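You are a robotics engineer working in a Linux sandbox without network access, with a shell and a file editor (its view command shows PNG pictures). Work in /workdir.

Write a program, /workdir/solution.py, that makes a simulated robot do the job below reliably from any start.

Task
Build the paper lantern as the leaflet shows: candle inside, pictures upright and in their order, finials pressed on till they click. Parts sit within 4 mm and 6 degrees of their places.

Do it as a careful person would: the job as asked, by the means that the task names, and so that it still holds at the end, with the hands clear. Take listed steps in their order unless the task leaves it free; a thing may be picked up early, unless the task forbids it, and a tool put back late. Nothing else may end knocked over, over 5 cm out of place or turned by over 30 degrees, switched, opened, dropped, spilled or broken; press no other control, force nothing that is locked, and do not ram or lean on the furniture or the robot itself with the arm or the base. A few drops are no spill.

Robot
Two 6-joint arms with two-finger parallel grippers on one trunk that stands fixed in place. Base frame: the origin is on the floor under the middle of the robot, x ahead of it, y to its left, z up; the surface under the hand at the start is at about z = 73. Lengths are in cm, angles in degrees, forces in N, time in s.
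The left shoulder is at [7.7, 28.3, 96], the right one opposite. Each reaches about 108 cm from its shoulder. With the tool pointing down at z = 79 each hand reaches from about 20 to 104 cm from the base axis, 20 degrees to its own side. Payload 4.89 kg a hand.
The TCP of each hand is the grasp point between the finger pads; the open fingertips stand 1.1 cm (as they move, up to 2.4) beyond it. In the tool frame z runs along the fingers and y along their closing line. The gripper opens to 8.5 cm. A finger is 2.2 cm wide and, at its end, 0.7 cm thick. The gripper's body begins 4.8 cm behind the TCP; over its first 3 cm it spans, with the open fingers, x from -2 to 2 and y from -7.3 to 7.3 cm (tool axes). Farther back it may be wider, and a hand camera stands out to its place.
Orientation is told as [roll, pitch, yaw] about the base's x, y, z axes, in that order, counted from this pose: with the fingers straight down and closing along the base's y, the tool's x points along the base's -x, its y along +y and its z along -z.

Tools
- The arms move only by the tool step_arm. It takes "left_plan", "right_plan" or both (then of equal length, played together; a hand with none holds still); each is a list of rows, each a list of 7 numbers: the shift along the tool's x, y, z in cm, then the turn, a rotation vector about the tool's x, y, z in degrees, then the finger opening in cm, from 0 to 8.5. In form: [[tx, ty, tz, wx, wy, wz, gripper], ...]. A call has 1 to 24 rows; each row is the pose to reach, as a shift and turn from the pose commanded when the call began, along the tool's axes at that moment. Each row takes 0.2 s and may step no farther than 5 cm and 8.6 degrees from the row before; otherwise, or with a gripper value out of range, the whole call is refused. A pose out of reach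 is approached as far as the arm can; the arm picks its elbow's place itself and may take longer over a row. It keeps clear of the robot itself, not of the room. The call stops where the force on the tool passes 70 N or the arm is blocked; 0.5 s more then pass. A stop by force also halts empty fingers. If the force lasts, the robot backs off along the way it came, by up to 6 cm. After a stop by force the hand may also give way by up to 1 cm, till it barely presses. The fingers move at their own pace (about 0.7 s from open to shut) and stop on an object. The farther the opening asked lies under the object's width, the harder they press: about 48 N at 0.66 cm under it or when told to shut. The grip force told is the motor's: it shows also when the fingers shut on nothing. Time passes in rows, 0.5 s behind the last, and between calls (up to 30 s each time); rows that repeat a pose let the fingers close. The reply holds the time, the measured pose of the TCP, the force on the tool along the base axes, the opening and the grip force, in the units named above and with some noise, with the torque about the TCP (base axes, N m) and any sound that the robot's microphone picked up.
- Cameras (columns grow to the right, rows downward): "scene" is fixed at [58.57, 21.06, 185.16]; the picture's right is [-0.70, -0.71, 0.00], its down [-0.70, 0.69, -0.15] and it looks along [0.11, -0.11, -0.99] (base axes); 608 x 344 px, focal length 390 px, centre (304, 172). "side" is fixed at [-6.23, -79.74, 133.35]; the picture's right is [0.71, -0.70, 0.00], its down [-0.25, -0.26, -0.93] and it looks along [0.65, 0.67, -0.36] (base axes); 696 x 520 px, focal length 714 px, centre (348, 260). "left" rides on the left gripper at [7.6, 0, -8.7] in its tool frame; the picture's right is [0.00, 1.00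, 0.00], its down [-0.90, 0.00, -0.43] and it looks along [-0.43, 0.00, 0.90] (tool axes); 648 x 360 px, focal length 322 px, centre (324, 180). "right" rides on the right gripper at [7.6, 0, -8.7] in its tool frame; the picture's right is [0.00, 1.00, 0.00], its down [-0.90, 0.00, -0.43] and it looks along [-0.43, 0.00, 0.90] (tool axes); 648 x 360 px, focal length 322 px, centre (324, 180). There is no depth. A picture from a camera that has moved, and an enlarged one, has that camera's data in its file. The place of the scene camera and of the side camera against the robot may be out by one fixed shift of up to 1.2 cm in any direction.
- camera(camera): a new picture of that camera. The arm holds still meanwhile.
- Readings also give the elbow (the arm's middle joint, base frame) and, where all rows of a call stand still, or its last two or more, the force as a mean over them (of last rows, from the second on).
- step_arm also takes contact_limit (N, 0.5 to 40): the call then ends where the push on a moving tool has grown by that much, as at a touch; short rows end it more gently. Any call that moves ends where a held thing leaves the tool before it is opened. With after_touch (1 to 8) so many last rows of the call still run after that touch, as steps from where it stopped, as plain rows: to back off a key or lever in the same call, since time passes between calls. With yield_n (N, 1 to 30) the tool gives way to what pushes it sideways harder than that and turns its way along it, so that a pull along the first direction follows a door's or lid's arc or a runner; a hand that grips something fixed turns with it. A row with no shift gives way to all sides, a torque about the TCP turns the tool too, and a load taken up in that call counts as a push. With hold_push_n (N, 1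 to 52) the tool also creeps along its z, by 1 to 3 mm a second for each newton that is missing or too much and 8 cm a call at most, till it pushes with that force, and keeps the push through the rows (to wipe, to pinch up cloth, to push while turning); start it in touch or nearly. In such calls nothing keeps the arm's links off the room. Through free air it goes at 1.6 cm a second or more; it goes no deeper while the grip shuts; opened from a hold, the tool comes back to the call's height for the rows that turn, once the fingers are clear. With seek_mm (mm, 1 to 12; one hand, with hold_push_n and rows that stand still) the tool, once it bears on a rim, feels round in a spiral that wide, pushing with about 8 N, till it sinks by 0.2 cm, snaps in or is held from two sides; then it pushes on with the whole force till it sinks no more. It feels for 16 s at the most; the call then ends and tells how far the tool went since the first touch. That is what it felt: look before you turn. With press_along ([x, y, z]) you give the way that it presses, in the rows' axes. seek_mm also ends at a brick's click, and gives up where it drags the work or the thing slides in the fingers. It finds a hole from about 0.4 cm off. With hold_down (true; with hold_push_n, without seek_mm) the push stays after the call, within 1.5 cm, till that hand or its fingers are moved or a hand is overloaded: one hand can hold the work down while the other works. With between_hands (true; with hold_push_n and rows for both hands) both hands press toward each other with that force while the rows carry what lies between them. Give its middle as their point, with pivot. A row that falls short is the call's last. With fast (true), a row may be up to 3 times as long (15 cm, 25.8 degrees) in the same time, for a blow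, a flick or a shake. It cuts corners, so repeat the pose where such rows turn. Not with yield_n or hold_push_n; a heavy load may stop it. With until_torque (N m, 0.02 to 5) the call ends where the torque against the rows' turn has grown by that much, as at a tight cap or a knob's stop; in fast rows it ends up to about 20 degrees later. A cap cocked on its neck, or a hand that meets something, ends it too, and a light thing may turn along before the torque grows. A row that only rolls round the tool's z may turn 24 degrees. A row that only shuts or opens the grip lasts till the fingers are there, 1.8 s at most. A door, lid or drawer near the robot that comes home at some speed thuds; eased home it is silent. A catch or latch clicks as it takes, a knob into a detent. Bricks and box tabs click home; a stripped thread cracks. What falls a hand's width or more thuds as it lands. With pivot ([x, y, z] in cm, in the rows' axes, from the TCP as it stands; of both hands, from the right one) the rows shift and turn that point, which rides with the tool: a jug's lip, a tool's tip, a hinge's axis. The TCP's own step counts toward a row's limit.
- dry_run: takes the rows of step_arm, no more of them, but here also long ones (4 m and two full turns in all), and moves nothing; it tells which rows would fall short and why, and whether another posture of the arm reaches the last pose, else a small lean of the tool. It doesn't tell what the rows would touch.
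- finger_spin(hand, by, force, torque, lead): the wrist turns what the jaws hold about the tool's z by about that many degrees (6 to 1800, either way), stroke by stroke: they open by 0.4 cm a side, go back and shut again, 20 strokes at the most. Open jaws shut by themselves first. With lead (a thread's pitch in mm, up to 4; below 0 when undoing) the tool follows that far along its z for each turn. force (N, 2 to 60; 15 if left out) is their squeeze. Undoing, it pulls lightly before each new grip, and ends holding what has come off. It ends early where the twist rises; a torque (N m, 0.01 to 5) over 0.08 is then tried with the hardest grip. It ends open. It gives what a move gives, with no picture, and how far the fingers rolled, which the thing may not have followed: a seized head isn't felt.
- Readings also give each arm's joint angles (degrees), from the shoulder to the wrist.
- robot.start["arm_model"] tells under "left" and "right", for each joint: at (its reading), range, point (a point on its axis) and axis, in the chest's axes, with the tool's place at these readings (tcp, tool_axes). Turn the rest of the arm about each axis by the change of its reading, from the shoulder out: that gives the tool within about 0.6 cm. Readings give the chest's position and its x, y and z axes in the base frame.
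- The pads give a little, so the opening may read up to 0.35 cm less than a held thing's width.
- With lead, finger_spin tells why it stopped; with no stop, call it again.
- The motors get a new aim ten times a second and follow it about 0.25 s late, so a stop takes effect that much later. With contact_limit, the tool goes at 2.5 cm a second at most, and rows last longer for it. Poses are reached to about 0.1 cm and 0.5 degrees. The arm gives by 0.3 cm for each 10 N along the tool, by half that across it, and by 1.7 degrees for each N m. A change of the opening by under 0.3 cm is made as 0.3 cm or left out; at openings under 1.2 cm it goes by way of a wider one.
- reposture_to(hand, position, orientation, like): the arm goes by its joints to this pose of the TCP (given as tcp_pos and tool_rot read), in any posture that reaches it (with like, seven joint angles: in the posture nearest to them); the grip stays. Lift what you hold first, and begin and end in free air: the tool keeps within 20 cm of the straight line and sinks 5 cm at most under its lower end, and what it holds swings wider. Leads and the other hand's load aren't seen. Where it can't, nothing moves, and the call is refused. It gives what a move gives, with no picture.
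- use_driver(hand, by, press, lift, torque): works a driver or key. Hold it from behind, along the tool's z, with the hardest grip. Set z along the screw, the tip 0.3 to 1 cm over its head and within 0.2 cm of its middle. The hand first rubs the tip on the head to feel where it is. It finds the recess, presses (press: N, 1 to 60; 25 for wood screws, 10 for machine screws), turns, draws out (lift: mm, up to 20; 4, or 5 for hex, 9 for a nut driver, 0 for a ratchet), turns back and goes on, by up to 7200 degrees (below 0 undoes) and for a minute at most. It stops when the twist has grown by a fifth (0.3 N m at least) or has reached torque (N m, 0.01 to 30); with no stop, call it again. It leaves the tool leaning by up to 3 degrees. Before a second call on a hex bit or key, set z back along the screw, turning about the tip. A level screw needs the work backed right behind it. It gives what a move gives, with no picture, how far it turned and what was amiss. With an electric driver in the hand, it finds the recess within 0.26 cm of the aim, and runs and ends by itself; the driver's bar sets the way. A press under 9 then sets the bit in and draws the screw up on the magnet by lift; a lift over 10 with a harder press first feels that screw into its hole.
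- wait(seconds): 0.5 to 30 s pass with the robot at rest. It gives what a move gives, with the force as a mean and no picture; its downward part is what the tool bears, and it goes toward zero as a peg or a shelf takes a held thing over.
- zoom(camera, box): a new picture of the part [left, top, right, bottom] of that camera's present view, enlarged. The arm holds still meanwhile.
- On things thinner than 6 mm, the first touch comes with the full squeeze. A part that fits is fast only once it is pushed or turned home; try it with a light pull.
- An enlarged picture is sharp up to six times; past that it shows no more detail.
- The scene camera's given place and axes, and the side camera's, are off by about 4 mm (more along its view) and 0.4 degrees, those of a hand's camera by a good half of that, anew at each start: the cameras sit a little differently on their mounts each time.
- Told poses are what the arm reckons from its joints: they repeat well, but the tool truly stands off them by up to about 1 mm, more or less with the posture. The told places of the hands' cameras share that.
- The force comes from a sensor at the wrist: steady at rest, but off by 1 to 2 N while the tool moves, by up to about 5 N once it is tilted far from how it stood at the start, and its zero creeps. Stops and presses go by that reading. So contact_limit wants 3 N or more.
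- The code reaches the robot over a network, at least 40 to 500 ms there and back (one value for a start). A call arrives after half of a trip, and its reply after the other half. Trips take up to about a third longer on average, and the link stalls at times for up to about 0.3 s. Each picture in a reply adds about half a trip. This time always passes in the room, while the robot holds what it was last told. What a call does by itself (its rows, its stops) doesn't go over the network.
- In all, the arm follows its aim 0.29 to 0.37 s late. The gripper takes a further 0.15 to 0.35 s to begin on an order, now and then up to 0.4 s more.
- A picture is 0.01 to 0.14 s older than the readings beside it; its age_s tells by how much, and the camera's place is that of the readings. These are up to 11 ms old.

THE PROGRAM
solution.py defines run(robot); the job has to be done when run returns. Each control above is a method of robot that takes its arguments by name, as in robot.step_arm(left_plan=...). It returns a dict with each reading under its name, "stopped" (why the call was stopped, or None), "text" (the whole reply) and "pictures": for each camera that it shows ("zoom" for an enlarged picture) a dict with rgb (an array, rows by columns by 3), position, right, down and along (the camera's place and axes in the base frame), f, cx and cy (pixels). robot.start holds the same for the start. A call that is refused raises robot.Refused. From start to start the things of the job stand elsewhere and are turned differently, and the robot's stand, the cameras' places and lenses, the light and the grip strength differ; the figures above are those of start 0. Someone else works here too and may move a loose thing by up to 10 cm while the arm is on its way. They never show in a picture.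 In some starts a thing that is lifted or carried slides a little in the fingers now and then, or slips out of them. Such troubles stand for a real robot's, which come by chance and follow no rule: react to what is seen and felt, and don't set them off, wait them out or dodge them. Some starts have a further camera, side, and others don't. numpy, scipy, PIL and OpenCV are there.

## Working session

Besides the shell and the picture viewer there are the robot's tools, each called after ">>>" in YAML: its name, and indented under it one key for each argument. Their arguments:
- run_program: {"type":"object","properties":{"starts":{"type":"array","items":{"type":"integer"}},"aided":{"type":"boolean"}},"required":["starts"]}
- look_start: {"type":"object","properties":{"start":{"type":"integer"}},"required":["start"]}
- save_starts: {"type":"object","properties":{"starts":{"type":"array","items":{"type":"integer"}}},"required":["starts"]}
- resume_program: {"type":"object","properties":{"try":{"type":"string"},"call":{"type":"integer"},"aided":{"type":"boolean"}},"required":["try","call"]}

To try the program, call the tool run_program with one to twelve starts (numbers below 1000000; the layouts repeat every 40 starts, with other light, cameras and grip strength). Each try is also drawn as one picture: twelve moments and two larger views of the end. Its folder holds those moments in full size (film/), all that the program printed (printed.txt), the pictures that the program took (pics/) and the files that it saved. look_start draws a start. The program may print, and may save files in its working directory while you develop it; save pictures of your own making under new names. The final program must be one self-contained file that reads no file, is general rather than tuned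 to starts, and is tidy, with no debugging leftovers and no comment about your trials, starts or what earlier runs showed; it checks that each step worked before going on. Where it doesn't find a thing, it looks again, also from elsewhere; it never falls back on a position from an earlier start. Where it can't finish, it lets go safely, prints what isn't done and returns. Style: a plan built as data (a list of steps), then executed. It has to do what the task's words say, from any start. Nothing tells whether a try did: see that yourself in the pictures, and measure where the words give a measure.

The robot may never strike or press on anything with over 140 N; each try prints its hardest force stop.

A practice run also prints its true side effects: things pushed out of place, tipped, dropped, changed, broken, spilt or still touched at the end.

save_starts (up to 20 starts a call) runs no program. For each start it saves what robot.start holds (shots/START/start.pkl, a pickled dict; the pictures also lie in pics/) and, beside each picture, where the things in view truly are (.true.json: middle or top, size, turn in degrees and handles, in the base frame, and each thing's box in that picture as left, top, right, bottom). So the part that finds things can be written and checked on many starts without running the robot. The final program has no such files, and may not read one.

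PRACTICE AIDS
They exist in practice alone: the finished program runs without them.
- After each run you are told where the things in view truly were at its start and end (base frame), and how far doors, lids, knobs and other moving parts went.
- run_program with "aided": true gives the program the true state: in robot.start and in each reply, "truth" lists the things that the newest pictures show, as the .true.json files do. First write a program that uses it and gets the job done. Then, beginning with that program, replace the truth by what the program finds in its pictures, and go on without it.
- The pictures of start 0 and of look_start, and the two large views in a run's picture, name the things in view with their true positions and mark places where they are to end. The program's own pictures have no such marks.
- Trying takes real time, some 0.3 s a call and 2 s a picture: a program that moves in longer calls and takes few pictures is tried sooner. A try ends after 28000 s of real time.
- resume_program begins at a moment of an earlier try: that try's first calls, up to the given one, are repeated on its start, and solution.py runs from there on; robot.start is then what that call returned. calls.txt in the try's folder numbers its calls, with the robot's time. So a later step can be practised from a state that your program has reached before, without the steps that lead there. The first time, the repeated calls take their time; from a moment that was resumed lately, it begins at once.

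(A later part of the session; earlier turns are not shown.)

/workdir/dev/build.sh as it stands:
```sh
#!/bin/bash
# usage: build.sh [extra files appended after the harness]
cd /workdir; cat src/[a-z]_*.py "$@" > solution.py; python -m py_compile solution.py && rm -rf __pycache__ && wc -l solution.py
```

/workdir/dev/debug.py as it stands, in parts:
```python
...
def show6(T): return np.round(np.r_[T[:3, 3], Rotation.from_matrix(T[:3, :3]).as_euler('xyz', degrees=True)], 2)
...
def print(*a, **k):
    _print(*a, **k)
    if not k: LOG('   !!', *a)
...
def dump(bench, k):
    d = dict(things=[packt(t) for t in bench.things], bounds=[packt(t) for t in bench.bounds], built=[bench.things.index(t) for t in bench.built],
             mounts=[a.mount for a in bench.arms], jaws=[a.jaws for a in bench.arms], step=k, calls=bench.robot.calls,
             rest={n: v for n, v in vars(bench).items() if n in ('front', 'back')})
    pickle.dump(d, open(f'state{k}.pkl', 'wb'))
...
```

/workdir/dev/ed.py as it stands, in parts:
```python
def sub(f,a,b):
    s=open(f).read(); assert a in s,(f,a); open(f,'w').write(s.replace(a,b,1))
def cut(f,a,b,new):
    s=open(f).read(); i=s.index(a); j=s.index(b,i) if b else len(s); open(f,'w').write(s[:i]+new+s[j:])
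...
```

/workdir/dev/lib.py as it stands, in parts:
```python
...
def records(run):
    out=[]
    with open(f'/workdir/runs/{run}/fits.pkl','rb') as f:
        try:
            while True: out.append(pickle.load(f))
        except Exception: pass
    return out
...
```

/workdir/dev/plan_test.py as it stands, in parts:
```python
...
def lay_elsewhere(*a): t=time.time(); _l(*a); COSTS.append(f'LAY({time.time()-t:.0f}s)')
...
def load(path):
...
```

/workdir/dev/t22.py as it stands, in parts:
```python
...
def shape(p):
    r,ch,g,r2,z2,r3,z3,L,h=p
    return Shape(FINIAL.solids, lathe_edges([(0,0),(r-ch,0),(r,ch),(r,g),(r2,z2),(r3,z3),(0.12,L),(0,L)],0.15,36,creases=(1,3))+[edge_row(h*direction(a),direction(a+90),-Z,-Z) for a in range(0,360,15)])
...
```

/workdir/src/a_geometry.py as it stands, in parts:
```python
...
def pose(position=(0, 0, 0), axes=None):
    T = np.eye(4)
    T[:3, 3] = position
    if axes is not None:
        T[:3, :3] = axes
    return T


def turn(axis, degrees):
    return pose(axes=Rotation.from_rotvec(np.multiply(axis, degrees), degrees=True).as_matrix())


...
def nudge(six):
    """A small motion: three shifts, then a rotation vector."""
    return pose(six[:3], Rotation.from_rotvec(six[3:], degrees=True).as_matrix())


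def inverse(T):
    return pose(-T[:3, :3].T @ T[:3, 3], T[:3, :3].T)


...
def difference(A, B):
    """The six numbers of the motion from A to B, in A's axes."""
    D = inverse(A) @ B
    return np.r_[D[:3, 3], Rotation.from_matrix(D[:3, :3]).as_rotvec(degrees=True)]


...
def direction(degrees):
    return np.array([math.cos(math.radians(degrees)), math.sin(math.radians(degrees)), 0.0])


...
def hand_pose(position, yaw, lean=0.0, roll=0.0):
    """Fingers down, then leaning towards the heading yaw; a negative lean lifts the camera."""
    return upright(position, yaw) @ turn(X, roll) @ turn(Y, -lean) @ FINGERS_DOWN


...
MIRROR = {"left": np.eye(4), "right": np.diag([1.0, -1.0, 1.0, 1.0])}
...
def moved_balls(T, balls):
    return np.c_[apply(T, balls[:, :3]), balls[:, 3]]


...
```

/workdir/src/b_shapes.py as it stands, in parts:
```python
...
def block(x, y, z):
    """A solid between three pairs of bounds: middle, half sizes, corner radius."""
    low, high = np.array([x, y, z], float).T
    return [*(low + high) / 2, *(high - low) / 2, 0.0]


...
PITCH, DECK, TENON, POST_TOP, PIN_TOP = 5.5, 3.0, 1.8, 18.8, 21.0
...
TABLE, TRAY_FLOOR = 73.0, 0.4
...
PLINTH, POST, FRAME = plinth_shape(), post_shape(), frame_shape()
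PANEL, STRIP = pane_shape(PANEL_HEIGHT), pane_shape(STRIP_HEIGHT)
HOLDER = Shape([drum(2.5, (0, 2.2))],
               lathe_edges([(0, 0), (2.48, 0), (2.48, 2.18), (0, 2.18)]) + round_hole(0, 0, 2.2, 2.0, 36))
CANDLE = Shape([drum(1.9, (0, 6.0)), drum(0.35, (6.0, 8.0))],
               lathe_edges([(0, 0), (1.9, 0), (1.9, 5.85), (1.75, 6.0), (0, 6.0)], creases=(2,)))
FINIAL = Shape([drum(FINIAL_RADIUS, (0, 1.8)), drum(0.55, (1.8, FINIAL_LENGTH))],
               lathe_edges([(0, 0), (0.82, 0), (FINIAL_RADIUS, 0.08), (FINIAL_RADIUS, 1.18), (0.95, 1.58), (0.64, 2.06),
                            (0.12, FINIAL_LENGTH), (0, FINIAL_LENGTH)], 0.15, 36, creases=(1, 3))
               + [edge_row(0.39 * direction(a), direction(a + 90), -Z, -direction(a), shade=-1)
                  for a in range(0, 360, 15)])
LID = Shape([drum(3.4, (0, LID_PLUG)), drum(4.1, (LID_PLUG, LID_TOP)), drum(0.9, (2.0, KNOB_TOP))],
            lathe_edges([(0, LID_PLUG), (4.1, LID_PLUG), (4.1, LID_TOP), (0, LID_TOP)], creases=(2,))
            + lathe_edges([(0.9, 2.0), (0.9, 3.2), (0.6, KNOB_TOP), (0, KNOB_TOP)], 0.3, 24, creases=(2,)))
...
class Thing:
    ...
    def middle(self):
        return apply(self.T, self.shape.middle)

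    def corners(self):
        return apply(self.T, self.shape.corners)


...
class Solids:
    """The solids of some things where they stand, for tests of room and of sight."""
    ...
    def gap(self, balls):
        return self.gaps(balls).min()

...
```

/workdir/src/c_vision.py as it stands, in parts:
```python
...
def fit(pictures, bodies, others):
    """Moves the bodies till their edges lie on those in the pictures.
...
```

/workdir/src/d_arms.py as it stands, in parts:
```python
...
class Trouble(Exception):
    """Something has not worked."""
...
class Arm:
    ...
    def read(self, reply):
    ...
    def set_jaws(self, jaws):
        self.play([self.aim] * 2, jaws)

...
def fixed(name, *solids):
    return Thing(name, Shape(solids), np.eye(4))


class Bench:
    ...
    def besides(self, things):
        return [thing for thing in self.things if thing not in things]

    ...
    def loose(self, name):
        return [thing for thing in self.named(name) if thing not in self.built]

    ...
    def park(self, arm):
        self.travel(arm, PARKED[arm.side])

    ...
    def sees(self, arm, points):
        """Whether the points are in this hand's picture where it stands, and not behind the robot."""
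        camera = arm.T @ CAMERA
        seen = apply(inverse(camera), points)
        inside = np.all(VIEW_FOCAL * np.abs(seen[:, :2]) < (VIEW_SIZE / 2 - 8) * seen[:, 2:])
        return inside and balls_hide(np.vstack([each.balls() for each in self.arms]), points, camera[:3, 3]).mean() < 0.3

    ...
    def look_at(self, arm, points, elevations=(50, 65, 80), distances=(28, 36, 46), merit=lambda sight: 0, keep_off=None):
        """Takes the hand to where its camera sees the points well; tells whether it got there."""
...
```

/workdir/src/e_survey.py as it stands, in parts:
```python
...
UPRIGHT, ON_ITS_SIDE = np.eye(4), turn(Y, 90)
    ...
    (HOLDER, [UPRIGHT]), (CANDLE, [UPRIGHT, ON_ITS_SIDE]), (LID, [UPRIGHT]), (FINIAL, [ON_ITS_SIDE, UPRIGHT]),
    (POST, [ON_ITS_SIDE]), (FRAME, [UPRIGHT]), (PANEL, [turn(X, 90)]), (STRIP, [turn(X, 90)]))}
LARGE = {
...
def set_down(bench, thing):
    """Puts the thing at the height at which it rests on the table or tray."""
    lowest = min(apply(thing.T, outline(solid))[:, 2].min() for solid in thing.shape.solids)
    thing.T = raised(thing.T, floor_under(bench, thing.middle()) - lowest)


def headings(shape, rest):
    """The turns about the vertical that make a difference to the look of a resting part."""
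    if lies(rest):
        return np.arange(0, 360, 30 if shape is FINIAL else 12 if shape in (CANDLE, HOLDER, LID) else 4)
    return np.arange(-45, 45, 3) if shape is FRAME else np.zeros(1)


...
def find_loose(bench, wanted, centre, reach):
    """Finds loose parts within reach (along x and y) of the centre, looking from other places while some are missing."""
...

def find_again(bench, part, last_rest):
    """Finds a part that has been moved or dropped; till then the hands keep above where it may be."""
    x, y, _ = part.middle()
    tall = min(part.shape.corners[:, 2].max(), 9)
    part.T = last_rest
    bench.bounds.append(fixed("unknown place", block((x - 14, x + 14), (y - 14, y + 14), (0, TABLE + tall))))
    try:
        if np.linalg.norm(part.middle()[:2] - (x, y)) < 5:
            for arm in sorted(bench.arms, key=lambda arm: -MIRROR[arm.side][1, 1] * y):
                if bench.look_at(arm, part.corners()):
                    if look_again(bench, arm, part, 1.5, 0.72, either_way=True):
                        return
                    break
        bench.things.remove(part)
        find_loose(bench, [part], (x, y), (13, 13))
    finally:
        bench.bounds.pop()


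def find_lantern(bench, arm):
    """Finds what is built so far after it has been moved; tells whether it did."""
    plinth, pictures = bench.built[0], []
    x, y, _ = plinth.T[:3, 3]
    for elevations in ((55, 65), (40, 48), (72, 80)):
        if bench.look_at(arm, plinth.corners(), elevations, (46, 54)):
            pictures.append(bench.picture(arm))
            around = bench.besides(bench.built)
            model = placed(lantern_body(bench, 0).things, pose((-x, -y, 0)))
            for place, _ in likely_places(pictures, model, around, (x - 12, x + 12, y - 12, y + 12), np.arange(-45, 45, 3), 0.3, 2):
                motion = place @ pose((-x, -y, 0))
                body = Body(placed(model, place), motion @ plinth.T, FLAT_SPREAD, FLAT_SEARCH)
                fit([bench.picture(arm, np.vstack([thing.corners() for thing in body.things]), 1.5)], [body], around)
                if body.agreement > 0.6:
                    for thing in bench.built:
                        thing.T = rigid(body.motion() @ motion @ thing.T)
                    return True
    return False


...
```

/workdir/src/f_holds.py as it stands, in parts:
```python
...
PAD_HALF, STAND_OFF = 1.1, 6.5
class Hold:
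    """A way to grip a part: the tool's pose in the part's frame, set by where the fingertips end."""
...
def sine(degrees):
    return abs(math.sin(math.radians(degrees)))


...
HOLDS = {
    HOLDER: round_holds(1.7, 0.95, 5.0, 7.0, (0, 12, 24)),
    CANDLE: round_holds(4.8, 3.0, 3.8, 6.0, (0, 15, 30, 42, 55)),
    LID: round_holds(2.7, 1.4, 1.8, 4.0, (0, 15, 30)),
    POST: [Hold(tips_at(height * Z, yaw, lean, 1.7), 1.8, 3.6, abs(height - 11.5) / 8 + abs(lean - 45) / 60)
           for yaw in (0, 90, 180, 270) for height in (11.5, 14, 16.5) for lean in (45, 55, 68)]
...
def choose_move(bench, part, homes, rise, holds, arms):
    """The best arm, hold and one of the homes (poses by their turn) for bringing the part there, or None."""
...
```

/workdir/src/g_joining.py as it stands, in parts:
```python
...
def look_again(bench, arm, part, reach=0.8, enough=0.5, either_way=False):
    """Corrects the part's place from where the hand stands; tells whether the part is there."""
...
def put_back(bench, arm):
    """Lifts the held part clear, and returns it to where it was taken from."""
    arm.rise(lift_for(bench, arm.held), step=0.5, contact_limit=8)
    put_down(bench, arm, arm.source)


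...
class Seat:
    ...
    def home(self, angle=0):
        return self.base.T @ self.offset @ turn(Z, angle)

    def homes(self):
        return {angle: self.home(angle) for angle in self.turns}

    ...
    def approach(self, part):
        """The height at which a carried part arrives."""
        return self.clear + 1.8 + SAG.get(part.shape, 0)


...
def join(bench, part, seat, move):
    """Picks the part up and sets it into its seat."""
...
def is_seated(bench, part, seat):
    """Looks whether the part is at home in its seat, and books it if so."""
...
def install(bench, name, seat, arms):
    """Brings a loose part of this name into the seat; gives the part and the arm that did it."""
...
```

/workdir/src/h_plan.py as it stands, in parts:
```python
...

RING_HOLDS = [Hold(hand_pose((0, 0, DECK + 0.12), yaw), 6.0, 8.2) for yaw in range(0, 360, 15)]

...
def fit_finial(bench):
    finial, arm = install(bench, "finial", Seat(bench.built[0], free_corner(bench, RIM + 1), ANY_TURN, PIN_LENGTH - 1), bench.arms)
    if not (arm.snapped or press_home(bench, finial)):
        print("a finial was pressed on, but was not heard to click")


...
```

View /workdir/dev/a.png

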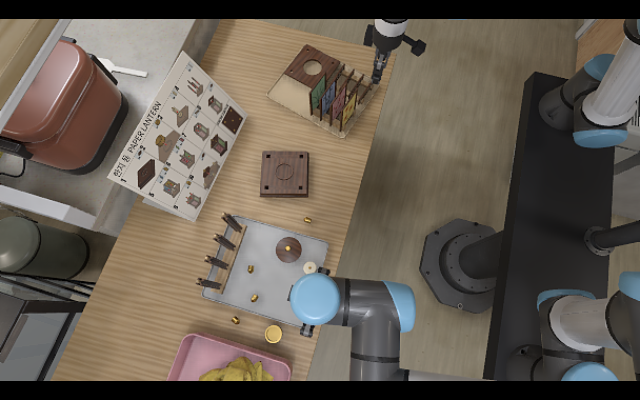

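```bash
cd /workdir; cat > dev/t32.py <<'E'
exec(open('/workdir/dev/lib.py').read())
import os
for d in sorted(glob.glob('/workdir/runs/01[678]_start*')):
    run=os.path.basename(d); out=[]
    recs=[r for r in records(run) if r['id'] and len(r['bodies'])==2]
    log={int(m.group(1)):float(m.group(2)) for m in re.finditer(r'fit(\d+) \[[^\]]*\] [a-z +]+ (\d\.\d\d)',open(d+'/log.txt').read())}
    groups=collections.OrderedDict()
    for r in recs: groups.setdefault(r['pics'][0]['number'],[]).append(r)
    for g in groups.values():
        best=max(g,key=lambda r:log.get(r['id'],0))
        if log.get(best['id'],0)<0.6: continue
        T0=g[0]['bodies'][0][0][0][2]; o=best['bodies'][0][1]; T1=o@nudge(best['six'][0])@inverse(o)@best['bodies'][0][0][0][2]
        six=difference(o, T1@inverse(T0)@o)
        if np.linalg.norm(six[:3])>0.35 or np.linalg.norm(six[3:])>5: out.append(f"{best['bodies'][0][0][0][0].split()[-1]}({six[0]:.1f},{six[2]:.1f},{six[4]:.0f}°)")
    print(run,' '.join(out))
E
python dev/t32.py
```

```text
016_start42 finial(0.1,-0.3,6°) finial(-0.2,0.5,-1°)
016_start44 
016_start48 
016_start50 
016_start53 
016_start59 
016_start65 
016_start67 panel(0.1,0.5,-0°) frame(0.0,0.6,-0°) finial(0.0,-0.3,5°)
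016_start71 post(1.1,-0.3,-9°)
016_start73 holder(-0.3,0.3,0°)
016_start76 post(0.1,-0.4,-0°)
016_start78 post(1.3,1.0,-1°) strip(-0.0,0.5,0°) finial(-0.3,0.1,9°)
017_start42 
017_start44 strip(-0.1,1.2,0°)
017_start48 post(1.2,0.7,-2°) panel(0.1,0.6,-1°) panel(0.1,0.4,-1°) panel(-0.0,0.5,-0°) frame(0.1,0.4,0°)
017_start50 finial(0.2,0.2,-10°)
017_start53 
017_start59 
017_start65 
017_start67 post(1.5,0.9,-2°)
017_start71 
017_start73 holder(-0.3,0.3,1°) post(0.1,-0.4,-1°) finial(-0.4,0.4,3°) finial(-0.8,0.3,3°)
017_start76 post(0.1,-0.4,-1°)
017_start78 post(0.5,-0.3,-3°) finial(0.1,-0.1,-8°)
018_start80 
018_start81 
018_start83 
018_start85 
018_start86 frame(0.0,0.6,-0°)
018_start87 post(0.0,-0.4,-0°) post(0.0,-0.4,-0°) frame(0.0,-0.0,-6°)
018_start89 
018_start91 panel(0.1,0.9,-0°) panel(-0.1,0.5,0°)
018_start92 panel(0.0,0.6,0°) strip(-0.0,0.4,0°) finial(-0.1,-0.1,6°)
018_start94 
018_start95 post(2.0,1.6,-2°)
018_start96 
```

```bash
cd /workdir; cat > dev/e40.py <<'E'
exec(open('dev/ed.py').read())
sub(H,'''RING_HOLDS = [Hold(hand_pose((0, 0, DECK + 0.12), yaw), 6.0, 8.2) for yaw in range(0, 360, 15)]''',
'''RING_HOLDS = [Hold(hand_pose(direction(yaw) * 1.6 * sine(lean) + (DECK + 0.12 + PAD_HALF * sine(lean)) * Z, yaw, lean),
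                   6.0, 8.2, lean / 8) for yaw in range(0, 360, 15) for lean in (0, 10, 20)]''')
sub(E,'''(PANEL, [turn(X, 90)]), (STRIP, [turn(X, 90)]))}''','''(PANEL, [UPRIGHT]), (STRIP, [UPRIGHT, turn(X, 90)]))}''')
sub(E,'''    return np.arange(-45, 45, 3) if shape is FRAME else np.zeros(1)''',
'''    return np.arange(-45, 45, 3) if shape is FRAME else np.arange(0, 180, 4) if shape in (PANEL, STRIP) else np.zeros(1)''')
cut(E,'def find_again(','def find_lantern(','''def is_there(bench, part, reach):
    """Looks at the part's place with the nearer hand and corrects it; tells whether the part is there."""
    for arm in sorted(bench.arms, key=lambda arm: -MIRROR[arm.side][1, 1] * part.T[1, 3]):
        near = np.linalg.norm(arm.T[:3, 3] - part.middle()) < 45
        if (near and bench.sees(arm, part.corners())) or bench.look_at(arm, part.corners()):
            return look_again(bench, arm, part, reach, 0.72, either_way=True)
    return False


def find_again(bench, part, last_rest):
    """Finds a part that has been moved or dropped; till then the hands keep above where it may be."""
    x, y, _ = part.middle()
    tall = min(part.shape.corners[:, 2].max(), 9)
    part.T = last_rest
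    bench.bounds.append(fixed("unknown place", block((x - 14, x + 14), (y - 14, y + 14), (0, TABLE + tall))))
    try:
        if not is_there(bench, part, 1.5):
            bench.things.remove(part)
            find_loose(bench, [part], (x, y), (13, 13))
    finally:
        bench.bounds.pop()


def take_stock(bench):
    """Makes sure of the places of the small parts that lie about."""
    for part in bench.besides(bench.built):
        if part.shape in (HOLDER, CANDLE, LID, FINIAL) and not is_there(bench, part, 0.8):
            bench.park(bench.left)
            find_again(bench, part, part.T)


''')
E
cat dev/ed.py
```

```text
def sub(f,a,b):
    s=open(f).read(); assert a in s,(f,a); open(f,'w').write(s.replace(a,b,1))
def cut(f,a,b,new):
    s=open(f).read(); i=s.index(a); j=s.index(b,i) if b else len(s); open(f,'w').write(s[:i]+new+s[j:])
A,B,C,D,E,F,G,H=['/workdir/src/'+n for n in 'a_geometry.py b_shapes.py c_vision.py d_arms.py e_survey.py f_holds.py g_joining.py h_plan.py'.split()]
```

```bash
cd /workdir; python - <<'E'
s=open('dev/e40.py').read()
i=s.index("cut(E,'def find_again('")
s=s[:i]+'''
cut(E,'def find_again(','def find_lantern(',\'\'\'def nearer_first(bench, y):
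    return sorted(bench.arms, key=lambda arm: -MIRROR[arm.side][1, 1] * y)


def find_again(bench, part, last_rest):
    """Finds a part that has been moved or dropped; till then the hands keep above where it may be."""
    x, y, _ = part.middle()
    tall = min(part.shape.corners[:, 2].max(), 9)
    part.T = last_rest
    bench.bounds.append(fixed("unknown place", block((x - 14, x + 14), (y - 14, y + 14), (0, TABLE + tall))))
    try:
        arm = next((arm for arm in nearer_first(bench, part.T[1, 3]) if bench.look_at(arm, part.corners())), None)
        if arm is None or not look_again(bench, arm, part, 1.5, 0.72, either_way=True):
            bench.things.remove(part)
            find_loose(bench, [part], (x, y), (13, 13))
    finally:
        bench.bounds.pop()


def take_stock(bench):
    """Makes sure of the places of the small parts that lie about."""
    for part in bench.besides(bench.built):
        arm = nearer_first(bench, part.T[1, 3])[0]
        if part.shape in (HOLDER, CANDLE, LID, FINIAL) and not (
                bench.sees(arm, part.corners()) and look_again(bench, arm, part, enough=0.72)):
            find_again(bench, part, part.T)


\'\'\')
sub(E,"for arm in sorted(bench.arms, key=lambda arm: -MIRROR[arm.side][1, 1] * middle[1]):","for arm in nearer_first(bench, middle[1]):")
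cut(G,'def install(','',\'\'\'def install(bench, name, seat, arms):
    """Brings a loose part of this name into the seat; gives the part and the arm that did it."""
    holds, tried, troubles = list(HOLDS[bench.loose(name)[0].shape]), [], 0
    for _ in range(10):
        moves = [(choose_move(bench, part, seat.homes(), seat.approach(part), holds, arms), part) for part in bench.loose(name)]
        move, part = min(moves, key=lambda pair: pair[0].cost if pair[0] else math.inf)
        rest = part.T
        try:
            if move is None:
                lay_elsewhere(bench, part, seat, arms)
                continue
            if move.hold in tried:
                holds.remove(move.hold)
            tried.append(move.hold)
            join(bench, part, seat, move)
        except Lost as lost:
            print(f"{lost}: looking for it")
            for arm in bench.arms:
                arm.set_jaws(max(arm.opening, 2.5))
            if np.linalg.norm((part.T - seat.home())[:2, 3]) > 2 or not is_seated(bench, part, seat):
                find_again(bench, part, rest if part.T[2, 3] > rest[2, 3] + 0.3 else part.T)
                take_stock(bench)
                continue
        except Trouble as trouble:
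            troubles += 1
            if move is None or troubles > 2:
                raise
            print(f"{trouble}: trying another hold")
            holds = [hold for hold in holds if hold is not move.hold]
            if move.arm.held:
                put_back(bench, move.arm)
            continue
        return part, move.arm
    raise Trouble(f"the {name} keeps getting away")
\'\'\')
sub(G,"""    source = part.T
    for spot in""","""    take_stock(bench)
    source = part.T
    for spot in""")
'''
open('dev/e40.py','w').write(s)
E
python dev/e40.py && python dev/plan_test.py runs/018_start94/state1.pkl runs/018_start85/state19.pkl
```

```text
018_start94 [ 74.23  -0.9  -13.94] l0.3 l0.2 l0.1 l0.1 l0.3 l0.2 r0.8 r0.7 r0.5 r0.4 r0.6 r0.5 r0.6 r0.5 r0.3 l1.3 l1.4 l1.5 LAY(6s) l1.1 l0.2 765s cpu 37s
018_start85 [69.23  7.77 -6.21] LAY(6s) l1.1 LAY(7s) l1.0 l0.2 145s cpu 16s
```

```bash
cd /workdir; cat > dev/mc1.py <<'E'
import sys; sys.argv=['x']
exec(open('/workdir/dev/plan_test.py').read())
rng=np.random.default_rng(1)
paths=sorted(glob.glob('/workdir/runs/01[78]_start*/state17.pkl'))
take_stock=lambda b:None
for it in range(400):
    path=paths[it%len(paths)]; b,_=load(path)
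    fs=b.loose('finial'); f=fs[rng.integers(4)]
    for g in fs:
        if g is not f:
            if rng.uniform()<0.5: b.things.remove(g)
            else: g.name='other'
    for _ in range(100):
        T0=f.T; m=f.middle(); a=rng.uniform(0,360)
        f.T=pose(m+rng.uniform(3,10)*direction(a))@turn(Z,rng.uniform(0,360))@pose(-m)@f.T; set_down(b,f)
        m=f.middle()
        if b.front+1.5<m[0]<b.back and Solids(b.besides([f])).gap(moved_balls(f.T,np.array([[0,0,.8,.85],[0,0,1.5,.85]])))>0: break
        f.T=T0
    T=f.T.copy(); COSTS.clear(); t=time.time()
    try: fit_finial(b)
    except Trouble as e: COSTS.append(f'TROUBLE {e}'); pickle.dump((path,T,[packs for packs in [(x.name,x.T) for x in b.things]]),open(f'/workdir/dev/mc/f{it}.pkl','wb'))
    print(it,path.split('/')[-2],show6(T)[[0,1,2]],' '.join(COSTS),f'{time.time()-t:.0f}s',flush=True)
E
mkdir -p dev/mc; (nice -n 19 python dev/mc1.py > dev/mc1.txt 2>&1 &) ; dev/build.sh dev/debug.py
```

```text
2145 solution.py
```

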